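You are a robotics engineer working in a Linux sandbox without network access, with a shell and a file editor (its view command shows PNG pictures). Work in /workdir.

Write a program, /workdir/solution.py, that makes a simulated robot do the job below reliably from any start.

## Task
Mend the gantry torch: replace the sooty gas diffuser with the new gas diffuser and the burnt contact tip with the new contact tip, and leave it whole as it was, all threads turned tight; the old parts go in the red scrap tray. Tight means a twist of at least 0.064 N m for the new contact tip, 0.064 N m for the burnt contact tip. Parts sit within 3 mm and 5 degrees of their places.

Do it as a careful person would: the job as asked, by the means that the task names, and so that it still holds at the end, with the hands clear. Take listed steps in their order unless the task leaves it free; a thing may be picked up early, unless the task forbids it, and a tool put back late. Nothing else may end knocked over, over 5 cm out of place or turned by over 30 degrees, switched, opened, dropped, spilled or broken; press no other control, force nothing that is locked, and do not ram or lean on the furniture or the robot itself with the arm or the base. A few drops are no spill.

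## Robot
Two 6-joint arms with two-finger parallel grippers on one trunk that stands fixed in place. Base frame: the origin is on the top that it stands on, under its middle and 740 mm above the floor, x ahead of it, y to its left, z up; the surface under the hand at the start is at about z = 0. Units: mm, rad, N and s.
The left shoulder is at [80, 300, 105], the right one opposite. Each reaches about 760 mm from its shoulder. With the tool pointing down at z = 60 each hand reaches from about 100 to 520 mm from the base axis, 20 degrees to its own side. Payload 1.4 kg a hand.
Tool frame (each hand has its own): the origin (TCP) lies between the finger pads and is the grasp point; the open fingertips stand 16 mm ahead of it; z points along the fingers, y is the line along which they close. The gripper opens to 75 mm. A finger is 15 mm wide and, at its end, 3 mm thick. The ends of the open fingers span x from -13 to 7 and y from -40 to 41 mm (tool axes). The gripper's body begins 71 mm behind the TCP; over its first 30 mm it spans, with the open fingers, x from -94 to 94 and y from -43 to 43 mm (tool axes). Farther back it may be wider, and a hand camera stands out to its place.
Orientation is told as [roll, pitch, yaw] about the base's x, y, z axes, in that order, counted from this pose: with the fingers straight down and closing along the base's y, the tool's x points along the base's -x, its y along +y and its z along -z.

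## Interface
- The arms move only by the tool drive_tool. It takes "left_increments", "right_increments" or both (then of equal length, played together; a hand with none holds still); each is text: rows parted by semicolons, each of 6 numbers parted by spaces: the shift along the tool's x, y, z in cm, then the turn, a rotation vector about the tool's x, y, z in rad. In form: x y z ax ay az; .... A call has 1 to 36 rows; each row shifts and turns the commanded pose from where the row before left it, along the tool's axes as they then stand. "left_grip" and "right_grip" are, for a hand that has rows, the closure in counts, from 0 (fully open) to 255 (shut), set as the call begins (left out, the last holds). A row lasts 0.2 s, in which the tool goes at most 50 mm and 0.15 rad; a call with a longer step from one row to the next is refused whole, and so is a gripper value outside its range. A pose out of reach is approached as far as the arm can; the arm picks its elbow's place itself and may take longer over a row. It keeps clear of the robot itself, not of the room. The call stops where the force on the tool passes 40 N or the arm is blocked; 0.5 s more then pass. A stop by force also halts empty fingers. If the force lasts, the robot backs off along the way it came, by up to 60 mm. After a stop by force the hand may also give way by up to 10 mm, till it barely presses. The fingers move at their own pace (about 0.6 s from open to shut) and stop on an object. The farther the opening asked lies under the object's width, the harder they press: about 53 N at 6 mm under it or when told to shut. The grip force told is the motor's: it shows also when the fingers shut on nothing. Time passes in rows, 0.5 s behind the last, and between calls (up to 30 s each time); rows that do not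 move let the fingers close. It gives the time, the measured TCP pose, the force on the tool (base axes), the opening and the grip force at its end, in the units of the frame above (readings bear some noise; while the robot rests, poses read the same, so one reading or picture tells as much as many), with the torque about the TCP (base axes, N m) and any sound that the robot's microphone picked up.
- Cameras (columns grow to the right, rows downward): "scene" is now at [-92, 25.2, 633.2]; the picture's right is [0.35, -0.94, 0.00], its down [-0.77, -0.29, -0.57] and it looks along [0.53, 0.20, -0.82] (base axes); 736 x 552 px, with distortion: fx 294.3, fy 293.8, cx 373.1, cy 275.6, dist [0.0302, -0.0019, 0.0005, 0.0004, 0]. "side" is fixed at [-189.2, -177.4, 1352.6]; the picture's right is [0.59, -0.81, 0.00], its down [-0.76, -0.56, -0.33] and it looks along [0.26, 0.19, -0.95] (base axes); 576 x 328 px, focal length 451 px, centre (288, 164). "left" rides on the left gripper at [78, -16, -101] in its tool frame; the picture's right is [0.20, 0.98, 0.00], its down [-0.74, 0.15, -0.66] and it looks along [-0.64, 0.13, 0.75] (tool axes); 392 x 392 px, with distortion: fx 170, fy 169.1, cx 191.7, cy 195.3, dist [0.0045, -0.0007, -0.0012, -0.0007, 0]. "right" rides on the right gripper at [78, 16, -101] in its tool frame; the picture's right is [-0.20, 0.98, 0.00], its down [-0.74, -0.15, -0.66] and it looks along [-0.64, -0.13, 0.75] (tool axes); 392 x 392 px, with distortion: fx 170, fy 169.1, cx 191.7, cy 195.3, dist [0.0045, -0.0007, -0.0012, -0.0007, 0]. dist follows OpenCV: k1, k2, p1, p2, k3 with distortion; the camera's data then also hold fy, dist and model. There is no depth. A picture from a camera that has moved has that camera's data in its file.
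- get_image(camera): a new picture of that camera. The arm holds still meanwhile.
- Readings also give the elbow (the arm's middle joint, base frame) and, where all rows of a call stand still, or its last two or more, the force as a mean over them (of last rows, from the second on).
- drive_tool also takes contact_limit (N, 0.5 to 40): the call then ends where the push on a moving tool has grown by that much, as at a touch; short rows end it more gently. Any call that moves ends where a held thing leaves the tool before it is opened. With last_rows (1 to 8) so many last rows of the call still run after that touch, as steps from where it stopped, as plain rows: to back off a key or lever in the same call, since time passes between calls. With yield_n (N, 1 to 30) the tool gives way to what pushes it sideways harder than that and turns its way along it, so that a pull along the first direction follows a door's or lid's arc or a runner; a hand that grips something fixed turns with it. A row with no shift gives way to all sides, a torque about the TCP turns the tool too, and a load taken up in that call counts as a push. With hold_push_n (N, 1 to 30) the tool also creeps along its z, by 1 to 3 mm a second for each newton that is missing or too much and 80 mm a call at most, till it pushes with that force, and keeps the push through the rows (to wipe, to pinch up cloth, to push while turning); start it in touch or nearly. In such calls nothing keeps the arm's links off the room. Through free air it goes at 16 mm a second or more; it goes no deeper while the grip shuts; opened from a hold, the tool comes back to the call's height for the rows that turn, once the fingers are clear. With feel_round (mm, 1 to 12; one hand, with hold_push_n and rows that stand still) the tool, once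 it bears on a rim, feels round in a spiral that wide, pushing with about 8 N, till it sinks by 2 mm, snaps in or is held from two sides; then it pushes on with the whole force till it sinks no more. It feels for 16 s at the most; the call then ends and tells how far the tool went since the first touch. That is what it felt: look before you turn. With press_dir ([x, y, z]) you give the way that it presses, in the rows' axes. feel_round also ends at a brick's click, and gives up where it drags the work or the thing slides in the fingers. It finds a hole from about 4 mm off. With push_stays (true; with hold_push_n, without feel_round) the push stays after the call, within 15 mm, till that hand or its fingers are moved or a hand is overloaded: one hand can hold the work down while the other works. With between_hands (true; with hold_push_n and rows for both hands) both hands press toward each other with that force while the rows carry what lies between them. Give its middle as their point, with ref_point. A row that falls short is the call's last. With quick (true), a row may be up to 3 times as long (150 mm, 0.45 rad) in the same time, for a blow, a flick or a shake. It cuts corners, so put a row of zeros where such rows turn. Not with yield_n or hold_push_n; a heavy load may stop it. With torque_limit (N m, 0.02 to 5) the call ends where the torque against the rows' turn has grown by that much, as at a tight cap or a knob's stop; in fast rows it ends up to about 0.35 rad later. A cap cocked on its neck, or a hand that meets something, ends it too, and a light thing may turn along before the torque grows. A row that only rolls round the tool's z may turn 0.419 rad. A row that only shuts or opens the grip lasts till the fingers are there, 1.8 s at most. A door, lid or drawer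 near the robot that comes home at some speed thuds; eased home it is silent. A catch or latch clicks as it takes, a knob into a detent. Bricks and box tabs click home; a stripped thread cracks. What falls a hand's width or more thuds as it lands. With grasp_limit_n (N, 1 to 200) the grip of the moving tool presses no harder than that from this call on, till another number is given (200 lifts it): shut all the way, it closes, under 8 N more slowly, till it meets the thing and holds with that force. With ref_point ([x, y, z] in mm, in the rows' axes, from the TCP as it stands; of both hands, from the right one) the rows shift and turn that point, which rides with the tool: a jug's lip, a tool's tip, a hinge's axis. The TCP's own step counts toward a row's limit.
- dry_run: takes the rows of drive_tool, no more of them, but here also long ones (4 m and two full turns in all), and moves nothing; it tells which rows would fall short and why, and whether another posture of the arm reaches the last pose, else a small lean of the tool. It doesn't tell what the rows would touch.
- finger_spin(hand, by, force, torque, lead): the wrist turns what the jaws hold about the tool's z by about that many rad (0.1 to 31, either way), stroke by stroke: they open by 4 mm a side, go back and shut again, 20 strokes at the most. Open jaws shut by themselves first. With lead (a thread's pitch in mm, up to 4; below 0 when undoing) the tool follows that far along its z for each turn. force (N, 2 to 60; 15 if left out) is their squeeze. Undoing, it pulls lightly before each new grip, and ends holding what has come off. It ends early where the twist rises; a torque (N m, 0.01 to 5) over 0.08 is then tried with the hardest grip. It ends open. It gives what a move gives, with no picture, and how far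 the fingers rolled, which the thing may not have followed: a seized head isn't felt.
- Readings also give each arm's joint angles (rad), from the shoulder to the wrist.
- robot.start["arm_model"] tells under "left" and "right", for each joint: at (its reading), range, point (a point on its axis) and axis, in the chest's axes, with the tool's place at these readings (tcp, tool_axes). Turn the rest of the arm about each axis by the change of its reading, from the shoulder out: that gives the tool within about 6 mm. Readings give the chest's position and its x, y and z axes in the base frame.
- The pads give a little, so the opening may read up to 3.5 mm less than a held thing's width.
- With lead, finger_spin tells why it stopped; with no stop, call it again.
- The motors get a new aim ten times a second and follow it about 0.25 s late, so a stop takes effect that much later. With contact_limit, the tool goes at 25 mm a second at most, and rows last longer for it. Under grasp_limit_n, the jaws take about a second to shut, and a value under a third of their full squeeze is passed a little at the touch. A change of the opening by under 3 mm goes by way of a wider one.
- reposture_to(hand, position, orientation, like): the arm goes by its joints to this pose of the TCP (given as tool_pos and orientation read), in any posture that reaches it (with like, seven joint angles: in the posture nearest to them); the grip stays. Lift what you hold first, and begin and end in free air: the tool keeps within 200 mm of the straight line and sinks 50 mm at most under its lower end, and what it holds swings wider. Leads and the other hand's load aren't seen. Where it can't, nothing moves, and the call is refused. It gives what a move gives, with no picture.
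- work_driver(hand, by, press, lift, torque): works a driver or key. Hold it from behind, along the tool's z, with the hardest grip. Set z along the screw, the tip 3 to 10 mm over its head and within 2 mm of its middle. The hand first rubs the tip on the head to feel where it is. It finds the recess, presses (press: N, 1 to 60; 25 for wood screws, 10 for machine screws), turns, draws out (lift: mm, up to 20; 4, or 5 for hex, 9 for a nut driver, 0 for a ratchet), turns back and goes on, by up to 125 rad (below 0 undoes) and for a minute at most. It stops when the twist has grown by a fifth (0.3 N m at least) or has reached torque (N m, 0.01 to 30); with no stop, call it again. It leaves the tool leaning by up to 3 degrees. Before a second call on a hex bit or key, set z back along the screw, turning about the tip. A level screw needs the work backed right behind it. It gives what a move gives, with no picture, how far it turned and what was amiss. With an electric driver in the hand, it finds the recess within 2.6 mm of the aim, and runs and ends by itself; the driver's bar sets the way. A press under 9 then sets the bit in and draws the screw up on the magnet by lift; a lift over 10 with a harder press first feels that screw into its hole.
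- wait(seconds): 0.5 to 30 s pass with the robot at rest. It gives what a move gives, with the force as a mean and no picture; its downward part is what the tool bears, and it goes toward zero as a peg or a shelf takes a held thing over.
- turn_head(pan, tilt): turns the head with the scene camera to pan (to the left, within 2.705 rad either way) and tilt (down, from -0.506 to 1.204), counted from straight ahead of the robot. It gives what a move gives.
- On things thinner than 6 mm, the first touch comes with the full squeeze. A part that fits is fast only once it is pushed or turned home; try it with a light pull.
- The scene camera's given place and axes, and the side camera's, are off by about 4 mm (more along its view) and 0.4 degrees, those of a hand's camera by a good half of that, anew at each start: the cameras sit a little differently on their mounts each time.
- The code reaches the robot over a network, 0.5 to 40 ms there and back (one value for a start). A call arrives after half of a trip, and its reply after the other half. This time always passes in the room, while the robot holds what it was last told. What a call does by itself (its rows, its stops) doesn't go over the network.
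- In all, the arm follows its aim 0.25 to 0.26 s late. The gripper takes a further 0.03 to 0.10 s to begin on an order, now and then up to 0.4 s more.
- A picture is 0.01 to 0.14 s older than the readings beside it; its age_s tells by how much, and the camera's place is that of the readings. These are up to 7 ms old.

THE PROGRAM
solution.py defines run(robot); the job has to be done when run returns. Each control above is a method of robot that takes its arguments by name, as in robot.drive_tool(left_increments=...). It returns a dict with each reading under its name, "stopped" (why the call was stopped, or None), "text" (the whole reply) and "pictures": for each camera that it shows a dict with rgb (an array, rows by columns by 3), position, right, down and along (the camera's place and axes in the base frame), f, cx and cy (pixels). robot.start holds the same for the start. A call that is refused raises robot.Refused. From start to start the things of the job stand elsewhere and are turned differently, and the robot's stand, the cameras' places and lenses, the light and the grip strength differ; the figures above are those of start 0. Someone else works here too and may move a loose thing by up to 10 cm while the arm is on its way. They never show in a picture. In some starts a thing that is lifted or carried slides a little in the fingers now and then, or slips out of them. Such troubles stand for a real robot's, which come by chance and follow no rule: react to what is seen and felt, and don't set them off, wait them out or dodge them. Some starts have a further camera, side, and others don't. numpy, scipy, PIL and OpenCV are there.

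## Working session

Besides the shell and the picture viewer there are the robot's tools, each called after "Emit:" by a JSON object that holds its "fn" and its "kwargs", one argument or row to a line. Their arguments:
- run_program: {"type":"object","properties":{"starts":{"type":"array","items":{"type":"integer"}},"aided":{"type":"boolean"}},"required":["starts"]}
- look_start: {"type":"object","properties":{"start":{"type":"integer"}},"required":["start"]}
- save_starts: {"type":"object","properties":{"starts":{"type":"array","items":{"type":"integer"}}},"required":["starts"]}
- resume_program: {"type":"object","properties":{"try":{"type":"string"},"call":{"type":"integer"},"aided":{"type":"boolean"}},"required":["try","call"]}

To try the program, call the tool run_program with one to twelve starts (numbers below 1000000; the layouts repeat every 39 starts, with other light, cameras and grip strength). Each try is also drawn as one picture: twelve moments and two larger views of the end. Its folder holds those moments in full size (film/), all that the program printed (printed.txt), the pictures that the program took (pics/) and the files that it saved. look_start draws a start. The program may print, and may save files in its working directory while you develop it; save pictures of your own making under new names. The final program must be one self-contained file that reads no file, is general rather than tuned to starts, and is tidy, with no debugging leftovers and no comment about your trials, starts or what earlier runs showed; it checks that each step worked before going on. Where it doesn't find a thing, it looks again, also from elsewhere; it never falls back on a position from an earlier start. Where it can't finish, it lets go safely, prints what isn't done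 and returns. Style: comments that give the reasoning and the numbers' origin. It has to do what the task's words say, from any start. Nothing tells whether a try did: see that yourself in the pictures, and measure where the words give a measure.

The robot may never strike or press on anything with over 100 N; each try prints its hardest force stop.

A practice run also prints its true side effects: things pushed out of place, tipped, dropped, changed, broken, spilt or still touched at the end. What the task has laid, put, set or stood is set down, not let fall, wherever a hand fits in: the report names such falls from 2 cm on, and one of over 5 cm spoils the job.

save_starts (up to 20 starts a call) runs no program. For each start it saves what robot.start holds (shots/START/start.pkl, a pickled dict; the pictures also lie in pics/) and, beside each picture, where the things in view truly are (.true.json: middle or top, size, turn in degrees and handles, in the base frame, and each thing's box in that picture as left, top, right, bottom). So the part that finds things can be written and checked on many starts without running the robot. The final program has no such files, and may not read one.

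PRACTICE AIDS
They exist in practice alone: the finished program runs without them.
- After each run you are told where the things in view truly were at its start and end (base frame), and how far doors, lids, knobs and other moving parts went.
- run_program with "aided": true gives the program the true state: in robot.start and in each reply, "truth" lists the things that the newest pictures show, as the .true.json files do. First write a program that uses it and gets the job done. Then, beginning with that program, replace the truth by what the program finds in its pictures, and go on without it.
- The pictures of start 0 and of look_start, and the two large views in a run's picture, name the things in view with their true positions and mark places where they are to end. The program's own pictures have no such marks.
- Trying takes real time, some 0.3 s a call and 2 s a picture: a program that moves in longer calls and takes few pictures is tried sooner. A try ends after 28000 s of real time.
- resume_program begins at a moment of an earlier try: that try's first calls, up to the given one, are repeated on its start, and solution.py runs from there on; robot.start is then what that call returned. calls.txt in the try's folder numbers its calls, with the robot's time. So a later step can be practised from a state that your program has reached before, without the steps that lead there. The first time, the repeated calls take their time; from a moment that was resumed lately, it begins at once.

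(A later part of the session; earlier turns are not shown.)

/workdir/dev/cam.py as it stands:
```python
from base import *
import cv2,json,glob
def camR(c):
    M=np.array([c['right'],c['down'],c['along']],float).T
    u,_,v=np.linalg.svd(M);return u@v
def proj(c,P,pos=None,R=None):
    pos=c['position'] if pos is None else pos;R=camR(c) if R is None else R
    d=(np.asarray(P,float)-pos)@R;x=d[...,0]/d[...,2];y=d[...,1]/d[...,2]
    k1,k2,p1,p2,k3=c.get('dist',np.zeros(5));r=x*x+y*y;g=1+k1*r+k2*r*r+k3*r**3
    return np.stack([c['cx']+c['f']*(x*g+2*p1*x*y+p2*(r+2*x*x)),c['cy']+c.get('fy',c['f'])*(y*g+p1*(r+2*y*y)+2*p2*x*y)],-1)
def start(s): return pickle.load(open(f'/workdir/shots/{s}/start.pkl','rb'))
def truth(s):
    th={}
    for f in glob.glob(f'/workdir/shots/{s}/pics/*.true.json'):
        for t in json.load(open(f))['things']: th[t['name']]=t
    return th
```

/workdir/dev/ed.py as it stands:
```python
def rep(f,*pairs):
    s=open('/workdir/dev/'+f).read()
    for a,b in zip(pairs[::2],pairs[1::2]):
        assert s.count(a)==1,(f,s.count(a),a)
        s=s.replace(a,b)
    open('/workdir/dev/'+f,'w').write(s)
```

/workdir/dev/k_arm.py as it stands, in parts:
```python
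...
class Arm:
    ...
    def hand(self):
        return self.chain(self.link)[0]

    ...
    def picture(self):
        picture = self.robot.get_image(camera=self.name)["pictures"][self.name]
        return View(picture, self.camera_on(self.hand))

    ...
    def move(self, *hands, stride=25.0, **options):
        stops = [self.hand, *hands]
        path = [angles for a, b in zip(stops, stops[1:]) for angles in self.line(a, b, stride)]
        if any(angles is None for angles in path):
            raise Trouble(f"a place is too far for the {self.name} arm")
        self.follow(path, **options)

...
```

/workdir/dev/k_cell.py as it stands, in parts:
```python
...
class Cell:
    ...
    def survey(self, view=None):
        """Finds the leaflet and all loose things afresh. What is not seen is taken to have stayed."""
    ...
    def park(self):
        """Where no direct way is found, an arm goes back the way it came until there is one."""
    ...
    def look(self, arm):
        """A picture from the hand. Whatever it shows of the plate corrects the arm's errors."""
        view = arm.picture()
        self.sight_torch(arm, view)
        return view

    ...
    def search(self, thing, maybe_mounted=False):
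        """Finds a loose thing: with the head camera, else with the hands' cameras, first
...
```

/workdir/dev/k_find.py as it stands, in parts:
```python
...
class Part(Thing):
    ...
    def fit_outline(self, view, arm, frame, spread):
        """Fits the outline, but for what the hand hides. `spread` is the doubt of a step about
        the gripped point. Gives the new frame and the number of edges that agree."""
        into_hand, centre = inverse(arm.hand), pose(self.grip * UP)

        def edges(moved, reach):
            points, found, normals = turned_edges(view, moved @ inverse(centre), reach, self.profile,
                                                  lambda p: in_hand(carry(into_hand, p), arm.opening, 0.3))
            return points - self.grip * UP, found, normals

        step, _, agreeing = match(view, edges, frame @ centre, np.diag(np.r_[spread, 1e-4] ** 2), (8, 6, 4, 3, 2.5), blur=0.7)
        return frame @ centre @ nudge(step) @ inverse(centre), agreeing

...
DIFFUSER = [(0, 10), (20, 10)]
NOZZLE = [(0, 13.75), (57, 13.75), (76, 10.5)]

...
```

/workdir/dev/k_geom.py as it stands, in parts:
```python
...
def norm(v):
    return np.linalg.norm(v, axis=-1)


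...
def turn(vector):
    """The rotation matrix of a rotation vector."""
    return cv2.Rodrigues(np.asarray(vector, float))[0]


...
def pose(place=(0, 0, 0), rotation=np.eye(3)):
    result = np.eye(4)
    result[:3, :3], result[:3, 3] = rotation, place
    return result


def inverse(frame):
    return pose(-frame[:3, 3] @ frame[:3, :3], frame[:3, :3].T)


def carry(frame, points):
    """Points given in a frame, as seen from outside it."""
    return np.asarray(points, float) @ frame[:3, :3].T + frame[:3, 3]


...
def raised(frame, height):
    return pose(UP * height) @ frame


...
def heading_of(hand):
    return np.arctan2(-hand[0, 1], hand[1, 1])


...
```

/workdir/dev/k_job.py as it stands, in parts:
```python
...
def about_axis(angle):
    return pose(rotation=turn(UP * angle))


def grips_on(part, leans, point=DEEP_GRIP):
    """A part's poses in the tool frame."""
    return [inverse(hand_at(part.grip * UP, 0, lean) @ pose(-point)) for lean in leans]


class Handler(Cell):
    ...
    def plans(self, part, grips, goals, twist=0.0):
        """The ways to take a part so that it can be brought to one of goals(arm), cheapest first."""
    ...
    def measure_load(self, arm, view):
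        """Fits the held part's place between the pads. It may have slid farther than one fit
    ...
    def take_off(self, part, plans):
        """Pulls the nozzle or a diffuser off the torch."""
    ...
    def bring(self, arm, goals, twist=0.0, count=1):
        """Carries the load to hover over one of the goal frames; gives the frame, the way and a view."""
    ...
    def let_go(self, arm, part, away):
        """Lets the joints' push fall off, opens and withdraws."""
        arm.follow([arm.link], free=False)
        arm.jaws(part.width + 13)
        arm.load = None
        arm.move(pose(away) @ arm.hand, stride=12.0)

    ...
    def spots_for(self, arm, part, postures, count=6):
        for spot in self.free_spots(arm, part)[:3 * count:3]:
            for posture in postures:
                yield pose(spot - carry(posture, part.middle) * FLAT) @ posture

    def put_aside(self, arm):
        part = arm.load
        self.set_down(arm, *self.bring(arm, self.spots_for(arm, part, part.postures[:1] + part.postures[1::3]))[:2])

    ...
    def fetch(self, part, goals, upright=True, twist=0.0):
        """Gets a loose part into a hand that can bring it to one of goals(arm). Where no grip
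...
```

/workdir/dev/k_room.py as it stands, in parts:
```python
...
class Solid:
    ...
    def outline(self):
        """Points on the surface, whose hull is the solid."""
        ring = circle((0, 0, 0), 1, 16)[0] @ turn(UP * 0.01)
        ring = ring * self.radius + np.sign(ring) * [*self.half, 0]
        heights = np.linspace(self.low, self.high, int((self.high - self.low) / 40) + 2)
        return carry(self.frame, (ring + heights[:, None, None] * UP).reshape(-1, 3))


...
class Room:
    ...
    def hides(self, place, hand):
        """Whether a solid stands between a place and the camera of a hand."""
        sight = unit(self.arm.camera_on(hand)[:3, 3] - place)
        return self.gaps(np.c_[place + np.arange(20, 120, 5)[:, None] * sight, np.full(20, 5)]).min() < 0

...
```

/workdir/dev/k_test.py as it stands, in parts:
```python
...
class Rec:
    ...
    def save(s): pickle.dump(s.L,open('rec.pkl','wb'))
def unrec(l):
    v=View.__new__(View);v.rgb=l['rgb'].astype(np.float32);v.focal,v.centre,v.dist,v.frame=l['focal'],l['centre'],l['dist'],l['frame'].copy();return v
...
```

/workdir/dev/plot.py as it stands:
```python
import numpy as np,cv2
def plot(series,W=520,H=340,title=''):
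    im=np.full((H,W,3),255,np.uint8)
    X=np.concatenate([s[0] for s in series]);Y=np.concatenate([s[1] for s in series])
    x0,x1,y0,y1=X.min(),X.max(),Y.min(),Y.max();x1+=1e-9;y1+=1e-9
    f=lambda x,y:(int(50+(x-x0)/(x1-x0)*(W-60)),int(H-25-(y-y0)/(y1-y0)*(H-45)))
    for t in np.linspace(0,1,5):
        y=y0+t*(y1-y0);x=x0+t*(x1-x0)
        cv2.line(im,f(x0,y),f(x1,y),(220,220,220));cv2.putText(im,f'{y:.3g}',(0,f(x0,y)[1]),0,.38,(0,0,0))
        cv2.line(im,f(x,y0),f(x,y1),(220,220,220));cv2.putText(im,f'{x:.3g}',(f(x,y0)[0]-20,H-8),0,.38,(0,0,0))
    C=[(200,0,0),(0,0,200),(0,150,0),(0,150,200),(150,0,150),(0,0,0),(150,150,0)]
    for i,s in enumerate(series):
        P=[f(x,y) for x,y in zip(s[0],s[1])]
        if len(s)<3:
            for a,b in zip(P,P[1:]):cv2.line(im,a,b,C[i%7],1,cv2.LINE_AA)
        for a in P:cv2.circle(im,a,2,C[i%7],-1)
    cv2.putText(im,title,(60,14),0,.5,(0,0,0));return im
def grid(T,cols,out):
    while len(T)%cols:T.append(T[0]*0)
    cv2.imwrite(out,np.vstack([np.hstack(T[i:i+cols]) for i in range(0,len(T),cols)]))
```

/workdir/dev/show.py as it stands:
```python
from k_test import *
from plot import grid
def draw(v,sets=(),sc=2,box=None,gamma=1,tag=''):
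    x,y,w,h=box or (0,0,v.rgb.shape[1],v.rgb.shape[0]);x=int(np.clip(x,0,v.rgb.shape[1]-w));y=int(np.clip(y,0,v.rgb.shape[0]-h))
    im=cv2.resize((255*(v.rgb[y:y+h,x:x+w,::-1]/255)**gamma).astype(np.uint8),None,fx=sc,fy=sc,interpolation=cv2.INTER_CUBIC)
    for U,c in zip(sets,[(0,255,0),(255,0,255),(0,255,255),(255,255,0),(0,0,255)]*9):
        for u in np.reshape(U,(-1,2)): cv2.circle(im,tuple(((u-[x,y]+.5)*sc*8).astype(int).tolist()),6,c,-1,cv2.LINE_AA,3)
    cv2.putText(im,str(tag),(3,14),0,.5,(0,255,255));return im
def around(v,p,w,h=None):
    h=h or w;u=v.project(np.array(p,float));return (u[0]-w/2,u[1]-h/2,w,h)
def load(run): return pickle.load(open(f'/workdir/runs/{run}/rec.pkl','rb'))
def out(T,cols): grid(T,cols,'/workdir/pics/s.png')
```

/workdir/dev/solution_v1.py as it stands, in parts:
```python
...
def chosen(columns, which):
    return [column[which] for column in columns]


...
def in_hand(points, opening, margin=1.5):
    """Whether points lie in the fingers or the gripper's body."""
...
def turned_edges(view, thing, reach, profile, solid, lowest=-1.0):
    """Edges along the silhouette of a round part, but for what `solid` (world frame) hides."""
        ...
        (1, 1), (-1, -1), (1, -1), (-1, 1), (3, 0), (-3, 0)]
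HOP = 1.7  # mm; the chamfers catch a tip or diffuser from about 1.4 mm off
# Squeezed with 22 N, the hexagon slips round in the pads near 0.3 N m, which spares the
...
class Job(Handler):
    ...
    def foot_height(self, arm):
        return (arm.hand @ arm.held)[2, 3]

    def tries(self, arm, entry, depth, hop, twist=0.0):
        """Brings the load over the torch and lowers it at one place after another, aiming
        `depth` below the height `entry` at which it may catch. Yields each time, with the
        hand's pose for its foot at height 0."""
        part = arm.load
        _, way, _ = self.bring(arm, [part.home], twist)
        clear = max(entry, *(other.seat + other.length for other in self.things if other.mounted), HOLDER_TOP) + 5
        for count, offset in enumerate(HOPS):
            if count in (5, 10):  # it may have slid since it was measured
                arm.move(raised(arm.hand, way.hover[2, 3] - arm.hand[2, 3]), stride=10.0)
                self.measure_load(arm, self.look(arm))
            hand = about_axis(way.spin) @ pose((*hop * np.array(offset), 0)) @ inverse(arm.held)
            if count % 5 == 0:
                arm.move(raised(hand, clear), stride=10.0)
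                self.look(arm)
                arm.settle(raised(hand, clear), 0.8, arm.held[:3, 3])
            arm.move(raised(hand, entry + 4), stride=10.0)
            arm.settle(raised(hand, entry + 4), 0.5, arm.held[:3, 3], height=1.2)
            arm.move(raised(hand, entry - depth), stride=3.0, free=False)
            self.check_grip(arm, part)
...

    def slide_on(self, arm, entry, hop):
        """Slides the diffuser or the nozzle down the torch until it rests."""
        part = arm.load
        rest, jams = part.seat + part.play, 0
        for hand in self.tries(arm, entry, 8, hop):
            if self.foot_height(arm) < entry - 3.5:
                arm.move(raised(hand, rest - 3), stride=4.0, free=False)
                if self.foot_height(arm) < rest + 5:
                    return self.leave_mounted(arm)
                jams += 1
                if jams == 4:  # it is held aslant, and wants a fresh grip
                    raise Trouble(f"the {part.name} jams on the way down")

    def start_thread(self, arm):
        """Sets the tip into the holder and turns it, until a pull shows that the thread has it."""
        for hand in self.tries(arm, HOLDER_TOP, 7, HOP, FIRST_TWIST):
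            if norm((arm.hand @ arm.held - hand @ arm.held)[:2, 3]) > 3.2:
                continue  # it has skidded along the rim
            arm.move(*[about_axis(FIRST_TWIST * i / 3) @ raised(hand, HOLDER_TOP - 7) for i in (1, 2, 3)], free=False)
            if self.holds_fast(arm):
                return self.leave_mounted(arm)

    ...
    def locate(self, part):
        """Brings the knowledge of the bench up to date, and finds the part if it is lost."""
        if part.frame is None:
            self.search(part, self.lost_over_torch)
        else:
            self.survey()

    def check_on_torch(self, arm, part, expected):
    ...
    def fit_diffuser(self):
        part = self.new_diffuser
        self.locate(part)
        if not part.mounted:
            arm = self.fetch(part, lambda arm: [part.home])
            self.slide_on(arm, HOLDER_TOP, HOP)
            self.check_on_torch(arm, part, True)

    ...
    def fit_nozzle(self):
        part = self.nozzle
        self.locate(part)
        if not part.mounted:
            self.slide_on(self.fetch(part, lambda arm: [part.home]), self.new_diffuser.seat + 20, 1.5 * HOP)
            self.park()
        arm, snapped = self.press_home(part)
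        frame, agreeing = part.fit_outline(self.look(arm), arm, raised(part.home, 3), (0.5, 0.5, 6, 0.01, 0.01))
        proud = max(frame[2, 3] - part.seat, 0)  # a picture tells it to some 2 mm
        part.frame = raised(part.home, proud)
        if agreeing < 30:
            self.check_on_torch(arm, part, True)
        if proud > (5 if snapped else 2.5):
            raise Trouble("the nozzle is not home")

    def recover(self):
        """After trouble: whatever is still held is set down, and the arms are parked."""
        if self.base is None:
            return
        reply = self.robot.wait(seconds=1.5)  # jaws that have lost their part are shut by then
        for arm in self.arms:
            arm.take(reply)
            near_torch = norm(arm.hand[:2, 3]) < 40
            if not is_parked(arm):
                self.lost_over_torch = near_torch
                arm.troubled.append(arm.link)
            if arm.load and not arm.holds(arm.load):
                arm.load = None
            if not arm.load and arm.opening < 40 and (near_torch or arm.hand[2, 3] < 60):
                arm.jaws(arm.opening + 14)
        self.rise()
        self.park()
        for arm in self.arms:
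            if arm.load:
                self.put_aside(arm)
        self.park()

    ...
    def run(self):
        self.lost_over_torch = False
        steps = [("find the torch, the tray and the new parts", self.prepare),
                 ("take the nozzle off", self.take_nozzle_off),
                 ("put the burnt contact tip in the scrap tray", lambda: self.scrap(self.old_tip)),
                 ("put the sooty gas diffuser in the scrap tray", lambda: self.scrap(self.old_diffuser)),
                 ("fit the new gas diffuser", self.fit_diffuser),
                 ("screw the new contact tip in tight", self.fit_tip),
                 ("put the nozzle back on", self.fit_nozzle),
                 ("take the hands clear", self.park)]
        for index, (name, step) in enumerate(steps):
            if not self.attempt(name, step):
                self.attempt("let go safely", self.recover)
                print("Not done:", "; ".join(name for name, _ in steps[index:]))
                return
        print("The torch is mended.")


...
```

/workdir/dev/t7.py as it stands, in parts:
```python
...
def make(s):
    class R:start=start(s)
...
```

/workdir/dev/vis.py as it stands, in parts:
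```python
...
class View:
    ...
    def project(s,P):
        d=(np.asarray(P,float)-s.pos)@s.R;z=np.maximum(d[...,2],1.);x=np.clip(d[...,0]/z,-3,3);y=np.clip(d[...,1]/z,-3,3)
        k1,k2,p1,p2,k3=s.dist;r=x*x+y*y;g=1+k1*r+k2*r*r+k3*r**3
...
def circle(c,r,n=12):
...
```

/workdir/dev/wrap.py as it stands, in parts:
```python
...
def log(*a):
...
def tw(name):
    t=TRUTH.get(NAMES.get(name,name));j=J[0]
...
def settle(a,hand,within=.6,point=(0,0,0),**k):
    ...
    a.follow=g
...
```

```bash
cd /workdir/dev && cat k_vis.py | sed -n 1,292p; cat t13.py
```

```text
from k_geom import *

# ---------------------------------------------------------------------------
# Pictures, and fitting a known outline to their edges
# ---------------------------------------------------------------------------


def given_pose(picture):
    """The camera's pose as the robot tells it; its rounded axes are made square again."""
    u, _, v = np.linalg.svd(np.array([picture["right"], picture["down"], picture["along"]], float).T)
    return pose(picture["position"], u @ v)


class View:
    """A picture with its lens and the best known pose of its camera."""

    def __init__(self, picture, frame):
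        self.rgb = picture["rgb"].astype(np.float32)
        self.focal = np.array([picture["f"], picture.get("fy", picture["f"])], float)
        self.centre = np.array([picture["cx"], picture["cy"]]) - 0.5  # to pixel middles
        self.dist = np.array(picture.get("dist", np.zeros(5)), float)
        self.frame = frame

    @property
    def eye(self):
        return self.frame[:3, 3]

    def project(self, points, thing=np.eye(4)):
        """Pixels of points that are given in the frame `thing`."""
        local = carry(inverse(self.frame) @ thing, points)
        depth = np.maximum(local[..., 2], 1.0)
        x, y = np.clip(local[..., 0] / depth, -3, 3), np.clip(local[..., 1] / depth, -3, 3)
        k1, k2, p1, p2, k3 = self.dist
        r2 = x * x + y * y
        gain = 1 + k1 * r2 + k2 * r2**2 + k3 * r2**3
        return self.centre + self.focal * np.stack(
            [x * gain + 2 * p1 * x * y + p2 * (r2 + 2 * x * x),
             y * gain + p1 * (r2 + 2 * y * y) + 2 * p2 * x * y], -1)

    def ray(self, pixels):
        pixels = np.asarray(pixels, float)
        lens = np.array([[self.focal[0], 0, self.centre[0]], [0, self.focal[1], self.centre[1]], [0, 0, 1]])
        flat = cv2.undistortPoints(pixels.reshape(-1, 1, 2), lens, self.dist).reshape(pixels.shape)
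        return np.concatenate([flat, np.ones(pixels.shape[:-1] + (1,))], -1) @ self.frame[:3, :3].T

    def on_level(self, pixels, height):
        ray = self.ray(pixels)
        return self.eye + ray * ((height - self.eye[2]) / ray[..., 2])[..., None]

    def inside(self, pixels, border=3):
        return ((pixels > border) & (pixels < np.array(self.rgb.shape[1::-1]) - 1 - border)).all(-1)

    def colour(self, pixels):
        where = [pixels[..., 1], pixels[..., 0]]
        return np.stack([map_coordinates(self.rgb[..., i], where, order=1, mode="nearest")
                         for i in range(3)], -1)

    def edges(self, outline, thing, reach, weights=None):
        """Searches across an outline, `reach` pixels each way, for the colour step.

        An outline is points, its tangents there and the outward directions. With weights,
        only a rise of that colour mix toward the outside counts. Gives the edges' pixels,
        their normals, their strength and the colours within and without.
        """
        points, tangents, outward = outline
        pixels = self.project(points, thing)
        normals = unit((self.project(points + 0.1 * tangents, thing) - pixels)[:, ::-1] * [1, -1])
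        normals *= np.sign(dot(normals, self.project(points + 0.1 * outward, thing) - pixels))[:, None]
        offsets = np.arange(-reach - 1, reach + 1.01, 0.25)
        colours = self.colour(pixels[:, None] + offsets[:, None] * normals[:, None])
        steps, offsets = colours[:, 8:] - colours[:, :-8], offsets[4:-4]
        steps = norm(steps) if weights is None else steps @ weights
        best = np.argmax(steps * np.exp(-0.5 * (offsets / reach) ** 2), 1)
        strength = steps[np.arange(len(points)), best]
        crest = np.maximum(steps - strength[:, None] / 2, 0) * (abs(offsets - offsets[best, None]) < 1.6)
        shift = crest @ offsets / (crest.sum(1) + 1e-9)
        found = pixels + shift[:, None] * normals
        strength = strength * (self.inside(found) & (abs(shift) < reach - 0.3))
        return found, normals, strength, self.colour(found - 2 * normals), self.colour(found + 2 * normals)


EDGE_NOISE = 0.4  # px; thrice an edge's own scatter, since neighbouring edges err alike


def match(view, find_edges, thing, doubt, reaches, step=np.zeros(6), blur=1e-3):
    """Fits the pose of a thing to the picture's edges, searching ever closer.

    `doubt` is the covariance of a step in the thing's own frame. find_edges(thing, reach)
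    gives model points, their edge pixels and normals. All edges may lie some `blur` pixels
    too far out or in, lest a small thing's seeming size be taken for its distance. Returns
    the step, its covariance and the number of edges that agree with the result.
    """
    prior, state = np.linalg.inv(block_diag(doubt, blur**2)), np.r_[step, 0]
    for reach in reaches:
        points, found, normals = find_edges(thing @ nudge(state[:6]), reach)
        scale = max(EDGE_NOISE, (reach - 2) / 3)
        for _ in range(4):
            frame = thing @ nudge(state[:6])
            pixels = view.project(points, frame)
            misses = dot(pixels - found, normals) + state[6]
            slopes = np.stack([dot(view.project(points + 0.01 * axis, frame) - pixels, normals) / 0.01
                               for axis in np.eye(3)], -1)
            slopes = np.c_[slopes @ turn(state[3:6]).T, np.cross(points, slopes), np.ones(len(points))]
            weighted = slopes.T / (1 + (misses / scale) ** 2) ** 1.5 / scale**2
            information = weighted @ slopes + prior
            state = state - np.linalg.solve(information, weighted @ misses + prior @ state)
    return state[:6], np.linalg.inv(information)[:6, :6], int(np.sum(abs(misses) < 0.7))


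def joined(parts):
    return [np.concatenate(column) for column in zip(*parts)]


def chosen(columns, which):
    return [column[which] for column in columns]


def segment(start, end, count, outward):
    start, end = np.asarray(start, float), np.asarray(end, float)
    points = start + (np.arange(count)[:, None] + 0.5) / count * (end - start)
    return points, np.tile(unit(end - start), (count, 1)), np.tile(outward, (count, 1))


def circle(centre, radius, count=12):
    angles = np.arange(count) * 2 * np.pi / count
    outward = np.c_[np.cos(angles), np.sin(angles), np.zeros(count)]
    return np.asarray(centre) + radius * outward, np.cross(UP, outward), outward


def silhouette(profile, eye, spacing=1.5):
    """The outline of a solid turned about z, from its (height, radius) profile."""
    profile = np.array([(profile[0][0], 0), *profile, (profile[-1][0], 0)], float)
    runs = np.diff(profile, axis=0)
    faces = unit(np.c_[-runs[:, 1], runs[:, 0]])
    bearing, parts = np.arctan2(eye[1], eye[0]), []
    for (z, r), (dz, dr), (nz, nr) in zip(profile, runs, faces):
        cosine = (nr * r + nz * (z - eye[2])) / (nr * np.hypot(*eye[:2]) + 1e-9)
        if dz > 0.4 and abs(cosine) < 1:
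            for angle in bearing + np.arccos(cosine), bearing - np.arccos(cosine):
                out = np.array([np.cos(angle), np.sin(angle), 0])
                parts.append(segment(z * UP + r * out, (z + dz) * UP + (r + dr) * out,
                                     int(np.ceil(dz / spacing)), nr * out + nz * UP))
    for k in range(1, len(profile) - 1):
        if runs[k - 1, 0] * runs[k, 1] < runs[k - 1, 1] * runs[k, 0]:  # a convex rim
            z, r = profile[k]
            points, tangents, out = circle(z * UP, r, max(12, int(2 * np.pi * r / spacing)))
            below, above = [nr * out + nz * UP for nz, nr in faces[k - 1:k + 1]]
            grazed = dot(below, eye - points) * dot(above, eye - points) < 0
            parts.append(chosen((points, tangents, below + above), grazed))
    points, tangents, outward = joined(parts)
    sight = unit(eye - points)
    return points, tangents, unit(outward - sight * dot(outward, sight)[:, None])


def in_turned(profile, points, margin=0.0):
    heights, radii = np.array(profile, float).T
    radius = np.interp(points[..., 2], heights, radii + margin, left=-1, right=-1)
    return np.hypot(points[..., 0], points[..., 1]) < radius


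def hidden(points, eye, solid, start=3.0):
    """Whether the lines of sight to points pass through a solid."""
    lengths = norm(eye - points)[:, None]
    runs = np.minimum(np.arange(start, 220, 1.5), np.maximum(lengths - 30, start))
    return solid(points[:, None] + runs[..., None] * unit(eye - points)[:, None]).any(1)


# ---------------------------------------------------------------------------
# The fingers, as the hand cameras show them (tool frame)
# ---------------------------------------------------------------------------

FULL_OPENING = 75.0
# Corners of a finger's outline: x, distance out from the pad's face, z.
FINGER_OUTLINE = np.array([(-37.3, 0.3, -26), (-21.3, 0.3, -3), (-5.5, 0, 14.8), (5, 0.2, 15.3),
                           (6.1, 2.4, 14.9), (6.1, 4.3, 5), (5.8, 6.2, -5), (6.6, 7.8, -15), (6, 12.9, -25)])
RED_RISE = np.array([1.0, 0, 0])


def in_hand(points, opening, margin=1.5):
    """Whether points lie in the fingers or the gripper's body."""
    x, y, z = np.moveaxis(points, -1, 0)
    out = abs(y) - opening / 2
    back = np.interp(z, [-55, -15, 15], [38, 8, 2.5])
    finger = ((z < 15.3 + margin) & (x < 6.5 + margin) & (x > -6 - 0.85 * (15 - z) - margin)
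              & (out > -margin) & (out < back + margin))
    return finger | (z < -50) & (x < 0) & (abs(y) < 75)


def finger_edges(view, tool, reach):
    eye, parts = carry(inverse(tool), view.eye), []
    for side in 1, -1:
        corners = (FINGER_OUTLINE + LEFTWARD * FULL_OPENING / 2) * [1, side, 1]
        for start, end, count in zip(corners, corners[1:], (8, 8, 4, 2, 5, 5, 5, 5)):
            parts.append(segment(start, end, count, side * unit(np.cross(end - start, start - eye))))
    outline = joined(parts)
    found, normals, strength, _, _ = view.edges(outline, tool, reach, RED_RISE)
    return chosen((outline[0], found, normals), strength > 25)


# ---------------------------------------------------------------------------
# The torch. The world frame has its origin on the table under the torch's
# upright axis; its x and y run along the edges of the blue plate. Sizes are
# measured in the hand cameras' pictures.
# ---------------------------------------------------------------------------

PLATE_CORNERS = np.array([(45, -40), (45, 170), (-45, 170), (-45, -40)], float)
PLATE_TOP = 8.0
WASHERS = ([(x, y, 9.95, 5.57) for x in (36, -36) for y in (-31, 161)]
           + [(x, 102.2, 44.1, 6.1) for x in (16, -16)])


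def is_blue(colours):
    return colours[..., 2] > 1.25 * colours[..., 0] + 6


def in_torch(points, top):
    """Whether points lie in the upright stack, the level neck or its clamp."""
    x, y, z = np.moveaxis(points, -1, 0)
    return ((np.hypot(x, y) < 15) & (z > 14) & (z < top)
            | (np.hypot(x, z - 27) < np.where(y > 122, 17, 13)) & (y > 0) & (y < 165)
            | (abs(x) < 25) & (y > 79) & (y < 125) & (z < 42.5))


def plate_outline(eye):
    parts = []
    for start, end in zip(PLATE_CORNERS, np.roll(PLATE_CORNERS, -1, 0)):
        outward = np.cross(np.r_[unit(end - start), 0], UP)
        # On the near side the blue ends low on the flank, on the far side at the top edge.
        height = 2.0 if (eye[:2] - start) @ outward[:2] > 0 else PLATE_TOP
        inset = 0.01 * (end - start)
        parts.append(segment([*start + inset, height], [*end - inset, height],
                             int(norm(end - start) / 4), outward))
    for *centre, radius in WASHERS:
        points, tangents, outward = circle(centre, radius)
        parts.append((points, tangents, -outward))
    return joined(parts)


def plate_edges(view, torch, reach, solid):
    eye = carry(inverse(torch), view.eye)
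    outline = plate_outline(eye)
    found, normals, strength, within, without = view.edges(outline, torch, reach, RED_RISE)
    good = (is_blue(within) & (strength > 20) & (without[:, 0] > 0.8 * without[:, 2])
            & ~hidden(outline[0], eye, solid))
    return chosen((outline[0], found, normals), good)


def turned_edges(view, thing, reach, profile, solid, lowest=-1.0):
    """Edges along the silhouette of a round part, but for what `solid` (world frame) hides."""
    eye = carry(inverse(thing), view.eye)
    outline = silhouette(profile, eye)
    beside = outline[0] + 0.7 * outline[2]
    seen = ((outline[0][:, 2] > lowest) & ~hidden(beside, eye, lambda p: in_turned(profile, p), 0)
            & ~hidden(carry(thing, beside), view.eye, solid, 0))
    if not seen.any():
        return np.zeros((0, 3)), np.zeros((0, 2)), np.zeros((0, 2))
    outline = chosen(outline, seen)
    found, normals, strength, _, _ = view.edges(outline, thing, reach)
    return chosen((outline[0], found, normals), strength > 18)


def blue_patch(view):
    """The pixels of the largest blue patch that could be the plate, or None.

    The leaflet's drawings of it are smaller, the bench's blue frame is off the table."""
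    blue = (view.rgb[..., 2] > 1.4 * view.rgb[..., 0] + 10) & (view.rgb[..., 2] > 45)
    blue = cv2.morphologyEx(blue.astype(np.uint8), cv2.MORPH_OPEN, np.ones((2, 2)))
    count, labels, stats, middles = cv2.connectedComponentsWithStats(blue)
    for label in 1 + np.argsort(-stats[1:, cv2.CC_STAT_AREA])[:8]:
        place = view.on_level(middles[label], PLATE_TOP)
        if stats[label, cv2.CC_STAT_AREA] > 600 and view.ray(middles[label])[2] < 0 and norm(place - 65 * LEFTWARD) < 200:
            return np.argwhere(labels == label)[:, ::-1].astype(np.int32)
    return None


def rough_torch(view, doubt):
    """Where the torch seems to stand in a view that may be ten degrees off: the plate's
    border is drawn to the convex hull of the blue patch."""
    patch = blue_patch(view)
    if patch is None:
        return None
    hull = copy.copy(view)
    hull.rgb = cv2.fillConvexPoly(np.full_like(view.rgb, 255), cv2.convexHull(patch), (0, 0, 0))
    border = chosen(plate_outline(view.eye), slice(-12 * len(WASHERS)))
    swing = np.cross(unit(np.array([0, 55, PLATE_TOP]) - view.eye), unit(view.ray(patch.mean(0))))
    start = step_of(pose(view.eye) @ pose(rotation=turn(swing)) @ pose(-view.eye))

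    def edges(torch, reach):
        found, normals, strength, _, _ = hull.edges(border, torch, reach, RED_RISE)
        return chosen((border[0], found, normals), strength > 50)

    return match(view, edges, np.eye(4), doubt, (40, 25, 15, 8), start)[0]
# offline measure_load on recorded views
from k_steps import *
from t7 import make
from show import *
import sys,glob,time
np.set_printoptions(precision=1,suppress=True,linewidth=200)
class Fake: pass
j=make(0);P={t.name:t for t in j.things}
for d in sorted(glob.glob('/workdir/runs/0*_start*/rec.pkl')):
    run=d.split('/')[-2]
    if int(run[:3])<int(sys.argv[1]):continue
    L=load(run)
    for i,l in enumerate(L):
        if not l.get('load') or l['tag']!='look':continue
        tr=l['truth'].get({'nozzle':'long copper nozzle'}.get(l['load'],l['load']))
        if not tr or tr[0] is None:continue
        v=unrec(l);m='%s #%d %-8s tt%.0f z%.0f e0%s'%(run,i,l['load'][:9],tr[2],l['hand'][2,3],carry(l['hand']@l['held'],P[l['load']].middle)-tr[0]);t0=time.time()
        for off in (0,9):
            a=Fake();a.hand=l['hand'];a.opening=l['opening'];a.held=l['held']@pose(off*UP);a.load=P[l['load']]
            j.measure_load(a,v);f=a.hand@a.held
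            m+=' | %d e%s t%.0f'%(j.fitted[1],carry(f,a.load.middle)-tr[0],np.degrees(np.arccos(min(1,f[2,2]))))
        print(m.replace('  ',' '))
print(time.time()-t0)
```

```bash
cd /workdir/dev && cat > t14.py <<'EOF'
# error of measure_load in the heading frame, over the torch
from k_steps import *
from t7 import make
from show import *
import sys,glob,time,pickle,os
np.set_printoptions(precision=2,suppress=True,linewidth=200)
class Fake: pass
def cases(name,first=20):
    out=[]
    for d in sorted(glob.glob('/workdir/runs/0*_start*/rec.pkl')):
        run=d.split('/')[-2]
        if int(run[:3])<first:continue
        L=load(run);prev=None
        for i,l in enumerate(L):
            ok=l.get('load')==name and l['tag']=='look' and norm(l['hand'][:2,3])<25
            tr=l['truth'].get({'nozzle':'long copper nozzle'}.get(name,name))
            if ok and prev!=i-1 and tr and tr[0] is not None:out.append((run,i,l,tr))
            if ok:prev=i
    return out
if __name__=='__main__':
  j=make(0);P={t.name:t for t in j.things}
  for name in sys.argv[1:]:
    E=[]
    for run,i,l,tr in cases(name):
        v=unrec(l);p=P[name];R=turn(UP*-heading_of(l['hand']))
        a=Fake();a.hand=l['hand'];a.opening=l['opening'];a.held=l['held'];a.load=p
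        e0=R@(carry(a.hand@a.held,p.middle)-tr[0]);j.measure_load(a,v);e1=R@(carry(a.hand@a.held,p.middle)-tr[0])
        E.append(np.r_[e0,e1,l['h']=='left'])
        if name=='nozzle':print(run,i,l['h'][0],'tilt',tr[2],'%.1f'%np.degrees(np.arccos((a.hand@a.held)[2,2])),e0,e1,j.fitted[1])
    E=np.array(E)
    for s in 0,1:
        e=E[E[:,6]==s,:6];print(name,'rl'[s],len(e),'median',np.median(e,0),'mad',1.5*np.median(abs(e-np.median(e,0)),0))
EOF
OMP_NUM_THREADS=1 python3 t14.py nozzle "new gas diffuser" "new contact tip"
```

```text
021_start0 47 l tilt 2 0.2 [-0.18 -0.15 -0.45] [-0.11 -0.13 -0.41] 91
022_start11 41 l tilt 1 0.9 [-0.51 -0.59  0.73] [ 0.85 -0.34 -0.89] 91
022_start4 45 r tilt 1 0.9 [ 0.32 -1.05  0.04] [ 0.67 -1.09 -0.24] 101
022_start8 44 l tilt 1 0.5 [ 0.9  -0.12 -0.79] [ 1.92  0.18 -0.7 ] 103
026_start1 44 r tilt 1 0.7 [-0.55 -0.42 -0.18] [ 0.36 -0.41  0.37] 100
026_start12 50 r tilt 1 1.2 [ 1.26  0.05 -0.56] [ 1.46 -0.23  0.29] 97
026_start33 53 l tilt 2 1.9 [ 1.18 -0.22 -0.42] [ 2.23  0.25 -1.05] 91
026_start38 42 l tilt 1 0.7 [ 0.92 -0.01  0.28] [ 2.43  0.19 -1.28] 103
026_start5 43 l tilt 2 1.5 [ 2.12 -0.98 -1.31] [ 2.64 -0.76  0.07] 102
027_start2 46 r tilt 1 0.9 [-0.16 -0.3  -0.45] [ 1.16 -0.54 -0.11] 103
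027_start6 42 r tilt 2 1.8 [ 0.08  0.46 -0.91] [ 1.51  0.17 -1.03] 104
027_start7 41 r tilt 2 1.5 [-0.17  0.24  0.23] [0.45 0.28 0.72] 94
027_start9 40 r tilt 1 0.9 [ 0.11 -0.47 -0.64] [ 0.53 -0.59  0.08] 107
028_start10 44 r tilt 1 1.0 [-0.6  -0.64  0.62] [ 0.55 -0.81  0.54] 104
028_start13 41 r tilt 1 0.8 [ 1.1  -0.73  0.25] [ 1.66 -0.89 -0.88] 96
028_start14 41 r tilt 1 1.2 [ 0.81 -0.7   0.21] [ 1.04 -0.61  0.33] 90
028_start15 43 r tilt 1 0.9 [-0.3  -0.01 -0.52] [-0.07 -0.16 -0.3 ] 93
028_start16 40 r tilt 0 0.3 [-0.04  0.54 -0.26] [ 0.39  0.29 -0.02] 95
028_start17 40 r tilt 1 1.2 [-0.15 -0.47 -0.53] [ 0.64 -0.73 -0.29] 94
028_start3 41 r tilt 0 0.0 [ 0.33 -0.5   0.4 ] [ 1.51 -0.59  0.1 ] 94
028_start35 44 r tilt 0 0.3 [ 0.14 -0.26 -0.26] [ 0.57 -0.4  -0.05] 91
nozzle r 15 median [ 0.08 -0.42 -0.26  0.64 -0.54 -0.02] mad [0.37 0.41 0.45 0.43 0.41 0.43]
nozzle l 6 median [ 0.91 -0.18 -0.43  2.08  0.03 -0.8 ] mad [1.02 0.18 0.8  0.69 0.29 0.48]
new gas diffuser r 20 median [ 0.5  -0.16 -0.34  0.55 -0.4   0.14] mad [0.95 0.3  0.54 1.   0.34 0.64]
new gas diffuser l 8 median [ 0.72 -0.16 -0.61  0.8  -0.08 -0.35] mad [0.41 0.15 0.42 0.39 0.24 0.55]
new contact tip r 17 median [ 1.47 -0.3  -0.    1.3  -0.52  0.29] mad [1.25 0.66 1.03 1.12 0.67 0.86]
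new contact tip l 6 median [ 0.94 -0.05  1.88  1.09  0.05  1.03] mad [1.08 0.52 2.   1.22 0.74 1.1 ]
```

```bash
cd /workdir/dev && cat > t15.py <<'EOF'
from t14 import *
from PIL import Image
j=make(0);p=j.nozzle;ims=[]
for run,i in [('026_start38',42),('022_start8',44),('027_start6',42)]:
    l=load(run)[i];v=unrec(l)
    a=Fake();a.hand=l['hand'];a.opening=l['opening'];a.held=l['held'];a.load=p
    f=a.hand@a.held
    ih=inverse(a.hand)
    pts,found,nor=turned_edges(v,f,3,p.profile,lambda q:in_hand(carry(ih,q),a.opening,.3))
    px=v.project(pts,f);c=px.mean(0).astype(int);S=9
    im=cv2.resize(v.rgb[c[1]-55:c[1]+60,c[0]-28:c[0]+28].astype(np.uint8),None,fx=S,fy=S,interpolation=cv2.INTER_CUBIC)
    for q,g in zip(px,found):
        cv2.circle(im,tuple(((q-c+[28,55]+.5)*S).astype(int)),2,(0,255,0),-1);cv2.circle(im,tuple(((g-c+[28,55]+.5)*S).astype(int)),2,(0,0,255),-1)
    ims.append(im)
Image.fromarray(np.hstack(ims)).save('/workdir/pics/s.png')
EOF
python3 t15.py
```

```text
(no output)
```

View /workdir/pics/s.png

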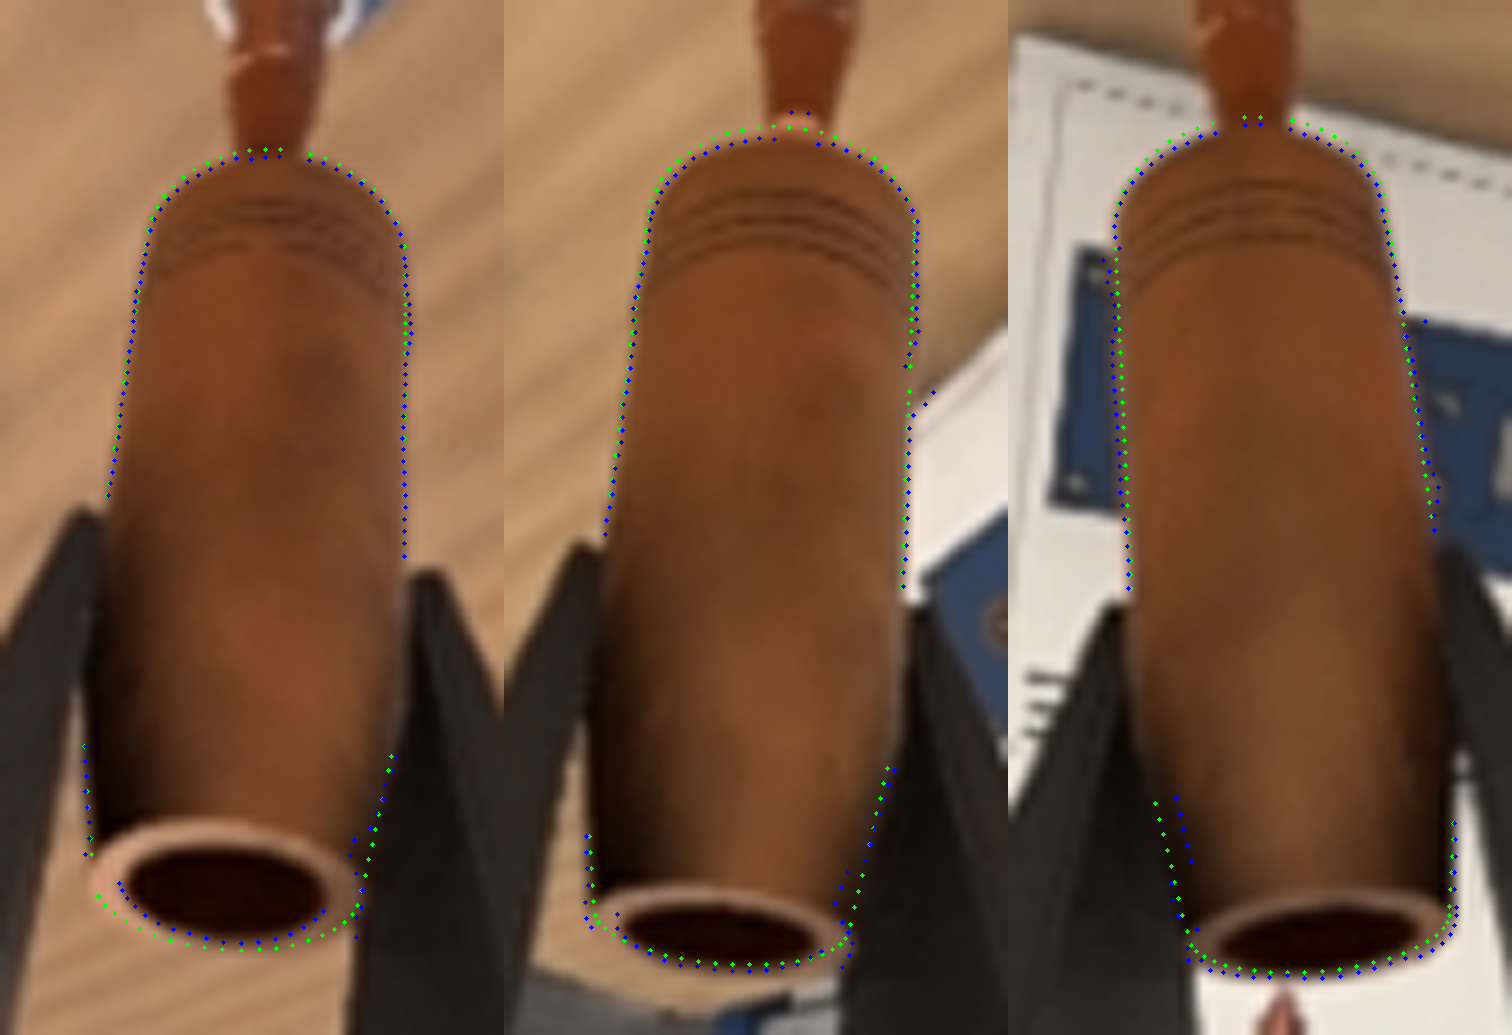

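```bash
cd /workdir/dev && cat > t16.py <<'EOF'
from t14 import *
import k_find,k_vis
j=make(0);C=cases('nozzle');te=k_vis.turned_edges
for prof,mouth in [(NOZZLE,1),(NOZZLE,0),([(0,12.75),(1,13.75),(57,13.75),(76,10.5)],0),([(0,12.75),(1,13.75),(57,13.75),(76,10.5)],1),([(0,12.2),(1.5,13.75),(57,13.75),(76,10.5)],0),([(1,13.75),(57,13.75),(76,10.5)],0)]:
    p=j.nozzle;p.profile=prof;E=[]
    def g(*a,**k):
        r=te(*a,**k);return r if mouth else chosen(r,r[0][:,2]<75.5)
    k_find.turned_edges=g
    for run,i,l,tr in C:
        v=unrec(l);R=turn(UP*-heading_of(l['hand']))
        a=Fake();a.hand=l['hand'];a.opening=l['opening'];a.held=l['held'];a.load=p
        j.measure_load(a,v);E.append(np.r_[R@(carry(a.hand@a.held,p.middle)-tr[0]),l['h']=='left'])
    E=np.array(E)
    print(prof[:2],mouth,*['%s %s sd %s'%('rl'[s],E[E[:,3]==s,:3].mean(0),E[E[:,3]==s,:3].std(0)) for s in (0,1)])
EOF
OMP_NUM_THREADS=1 python3 t16.py
```

```text
[(0, 13.75), (57, 13.75)] 1 r [ 0.83 -0.42 -0.03] sd [0.5  0.41 0.46] l [ 1.66 -0.1  -0.71] sd [0.98 0.36 0.44]
[(0, 13.75), (57, 13.75)] 0 r [ 0.35 -0.39  0.75] sd [0.51 0.41 0.52] l [ 0.86 -0.2   0.49] sd [0.84 0.32 0.27]
[(0, 12.75), (1, 13.75)] 0 r [ 0.21 -0.34 -0.03] sd [0.47 0.42 0.46] l [ 0.62 -0.25 -0.15] sd [0.86 0.33 0.37]
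[(0, 12.75), (1, 13.75)] 1 r [ 0.05 -0.33  0.26] sd [0.61 0.41 0.49] l [ 0.83 -0.21 -0.53] sd [0.9  0.37 0.55]
[(0, 12.2), (1.5, 13.75)] 0 r [ 0.11 -0.32 -0.36] sd [0.48 0.41 0.43] l [ 0.51 -0.26 -0.48] sd [0.88 0.35 0.46]
[(1, 13.75), (57, 13.75)] 0 r [ 0.21 -0.34 -0.03] sd [0.47 0.42 0.46] l [ 0.62 -0.25 -0.15] sd [0.86 0.33 0.37]
```

```bash
cd /workdir/dev && grep -n "lowest" k_*.py; cat > t17.py <<'EOF'
from t14 import *
import k_find,k_vis
j=make(0);te=k_vis.turned_edges;C=[]
for d in sorted(glob.glob('/workdir/runs/02[1-8]_start*/rec.pkl')):
    run=d.split('/')[-2];l=load(run)[-1];t=l['truth'].get('long copper nozzle')
    if l['tag']=='look' and t and abs(t[0][2]-103)<3 and 'fit_nozzle [' in open(d.replace('rec.pkl','log.txt')).read():C.append((l,t))
for prof,mouth in [(NOZZLE,1),([(0,12.75),(1,13.75),(57,13.75),(76,10.5)],0),([(0,12.75),(1,13.75),(57,13.75),(76,10.5)],1)]:
    p=j.nozzle;p.profile=prof;E=[]
    def g(*a,**k):
        r=te(*a,**k);return r if mouth else chosen(r,r[0][:,2]<75.5)
    k_find.turned_edges=g
    for l,tr in C:
        v=unrec(l);a=Fake();a.hand=l['hand'];a.opening=l['opening']
        f,n=p.fit_outline(v,a,raised(p.home,3),(0.5,0.5,6,0.01,0.01));E.append((f[2,3]+38-tr[0][2],n))
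    E=np.array(E);print(prof[:2],mouth,np.sort(E[:,0]).round(1),E[:,1].min())
EOF
OMP_NUM_THREADS=1 python3 t17.py
```

```text
k_vis.py:248:def turned_edges(view, thing, reach, profile, solid, lowest=-1.0):
k_vis.py:253:    seen = ((outline[0][:, 2] > lowest) & ~hidden(beside, eye, lambda p: in_turned(profile, p), 0)
[(0, 13.75), (57, 13.75)] 1 [-1.8 -1.5 -0.9 -0.3 -0.2 -0.1  0.   0.1  0.2  0.2  0.3  0.4  0.8  1.1  1.4  1.5  1.5  1.6  1.9  2.1  2.6] 122.0
[(0, 12.75), (1, 13.75)] 0 [-0.5 -0.3 -0.1 -0.  -0.   0.1  0.1  0.2  0.3  0.3  0.4  0.5  0.6  0.6  0.7  0.9  0.9  1.   1.1  1.4  2.4] 112.0
[(0, 12.75), (1, 13.75)] 1 [-1.8 -1.5 -1.2 -0.4 -0.1 -0.1  0.1  0.2  0.3  0.3  0.3  0.4  0.4  0.5  0.7  1.2  1.5  1.6  1.6  2.2  2.6] 124.0
```

```bash
cd /workdir/dev && cat ed.py | head -20; cat > e.py <<'EOF'
import ed
ed.rep('k_vis.py','''def turned_edges(view, thing, reach, profile, solid, lowest=-1.0):
    """Edges along the silhouette of a round part, but for what `solid` (world frame) hides."""''',
'''def turned_edges(view, thing, reach, profile, solid, top=np.inf):
    """Edges along the silhouette of a round part up to `top`, but for what `solid` (world frame) hides."""''',
'''    seen = ((outline[0][:, 2] > lowest) &''','''    seen = ((outline[0][:, 2] < top) &''')
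ed.rep('k_find.py','''        into_hand, centre = inverse(arm.hand), pose(self.grip * UP)
''','''        into_hand, centre = inverse(arm.hand), pose(self.grip * UP)
        top = self.length - 0.5 if self.blank else np.inf  # a pale rim's inner edge would be taken for its outer
''','''lambda p: in_hand(carry(into_hand, p), arm.opening, 0.3))''','''lambda p: in_hand(carry(into_hand, p), arm.opening, 0.3), top)''',
'NOZZLE = [(0, 13.75), (57, 13.75), (76, 10.5)]','NOZZLE = [(0, 12.75), (1, 13.75), (57, 13.75), (76, 10.5)]')
ed.rep('k_steps.py','def tries(self, arm, entry, depth, hop, twist=0.0):','def tries(self, arm, entry, depth, twist=0.0):',
'pose((*hop * np.array(offset), 0))','pose((*HOP * np.array(offset), 0))',
'def slide_on(self, arm, entry, hop):','def slide_on(self, arm, entry):',
'self.tries(arm, entry, 8, hop)','self.tries(arm, entry, 8)',
'self.tries(arm, HOLDER_TOP, 7, HOP, FIRST_TWIST)','self.tries(arm, HOLDER_TOP, 7, FIRST_TWIST)',
'self.slide_on(arm, HOLDER_TOP, HOP)','self.slide_on(arm, HOLDER_TOP)',
'self.new_diffuser.seat + 20, 1.5 * HOP)','self.new_diffuser.seat + 20)',
'the chamfers catch a tip or diffuser from about 1.4 mm off','the chamfers catch a part from about 1.4 mm off',
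'''        if part.frame is None:
            self.search(part, self.lost_over_torch)
        else:
            self.survey()
''','''        if part.frame is not None:
            self.survey()
            return
        try:
            self.search(part, self.lost_over_torch)
        except Trouble:
            if part is not self.old_diffuser:
                raise
            self.uncover(part)

    def uncover(self, part):
        """The diffuser sits loose inside the nozzle, which can take it along to the bench and
        then stands over it. So the nozzle is set somewhere else."""
        self.locate(self.nozzle)
        arm = self.fetch(self.nozzle, lambda arm: self.spots_for(arm, self.nozzle, [pose()]))
        part.frame = pose((arm.hand @ arm.held)[:3, 3] * FLAT)
        self.put_aside(arm)
        self.search(part)
''',
'''    def recover(self):''','''    def finish(self):
        """A last look at the bench, in case someone has taken the scrap out again."""
        self.scrap(self.old_tip)
        self.scrap(self.old_diffuser)
        self.park()

    def recover(self):''',
'("take the hands clear", self.park)]','("check the scrap and take the hands clear", self.finish)]')
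EOF
python3 e.py && cat > probe_hide.py <<'EOF'
# practice: hide the sooty diffuser under the nozzle, then let the job go on as if it were still on the torch
from wrap import *
import wrap
_scrap=Job.scrap;done=[]
def scrap(j,part):
    if part is j.old_diffuser and not done:
        done.append(1)
        j.locate(part)
        arm=j.take_off(part,j.plans(part,grips_on(part,UPRIGHT_LEANS[:4]),lambda a:j.spots_for(a,part,[pose()])))
        j.put_aside(arm);j.look(arm);j.survey()
        place=tw(part.name)*FLAT;print('diffuser at',place)
        part.frame=None
        n=j.nozzle;goal=pose(place)
        arm=j.fetch(n,lambda a:[goal])
        goal,way,_=j.bring(arm,[goal])
        for off in [(0,0),(1,0),(-1,0),(0,1),(0,-1),(0,0),(1,1)]:
            hand=goal@about_axis(way.spin)@inverse(arm.held)
            arm.move(raised(hand,25),stride=10.);j.look(arm)
            for _ in range(3):
                arm.picture()
                e=(tw(part.name) if tw(part.name) is not None else place)-tw('nozzle')
                hand=pose(e*FLAT)@raised(arm.hand,-j.foot_height(arm))
                arm.settle(raised(hand,24),.4,arm.held[:3,3])
            arm.move(raised(hand,12),stride=3.,free=False)
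            print('foot',j.foot_height(arm))
            if j.foot_height(arm)<16:break
        arm.move(raised(hand,-3),stride=4.,free=False);n.frame=goal;j.let_go(arm,n,70*UP);j.park();j.search(n)
        part.mounted,part.frame=True,part.home
        log('HIDDEN')
    return _scrap(j,part)
Job.scrap=scrap
EOF
cat > ../solution.py <<'EOF'
import sys
sys.path.insert(0,'/workdir/dev')
from probe_hide import run
EOF
```

```text
def rep(f,*pairs):
    s=open('/workdir/dev/'+f).read()
    for a,b in zip(pairs[::2],pairs[1::2]):
        assert s.count(a)==1,(f,s.count(a),a)
        s=s.replace(a,b)
    open('/workdir/dev/'+f,'w').write(s)
```

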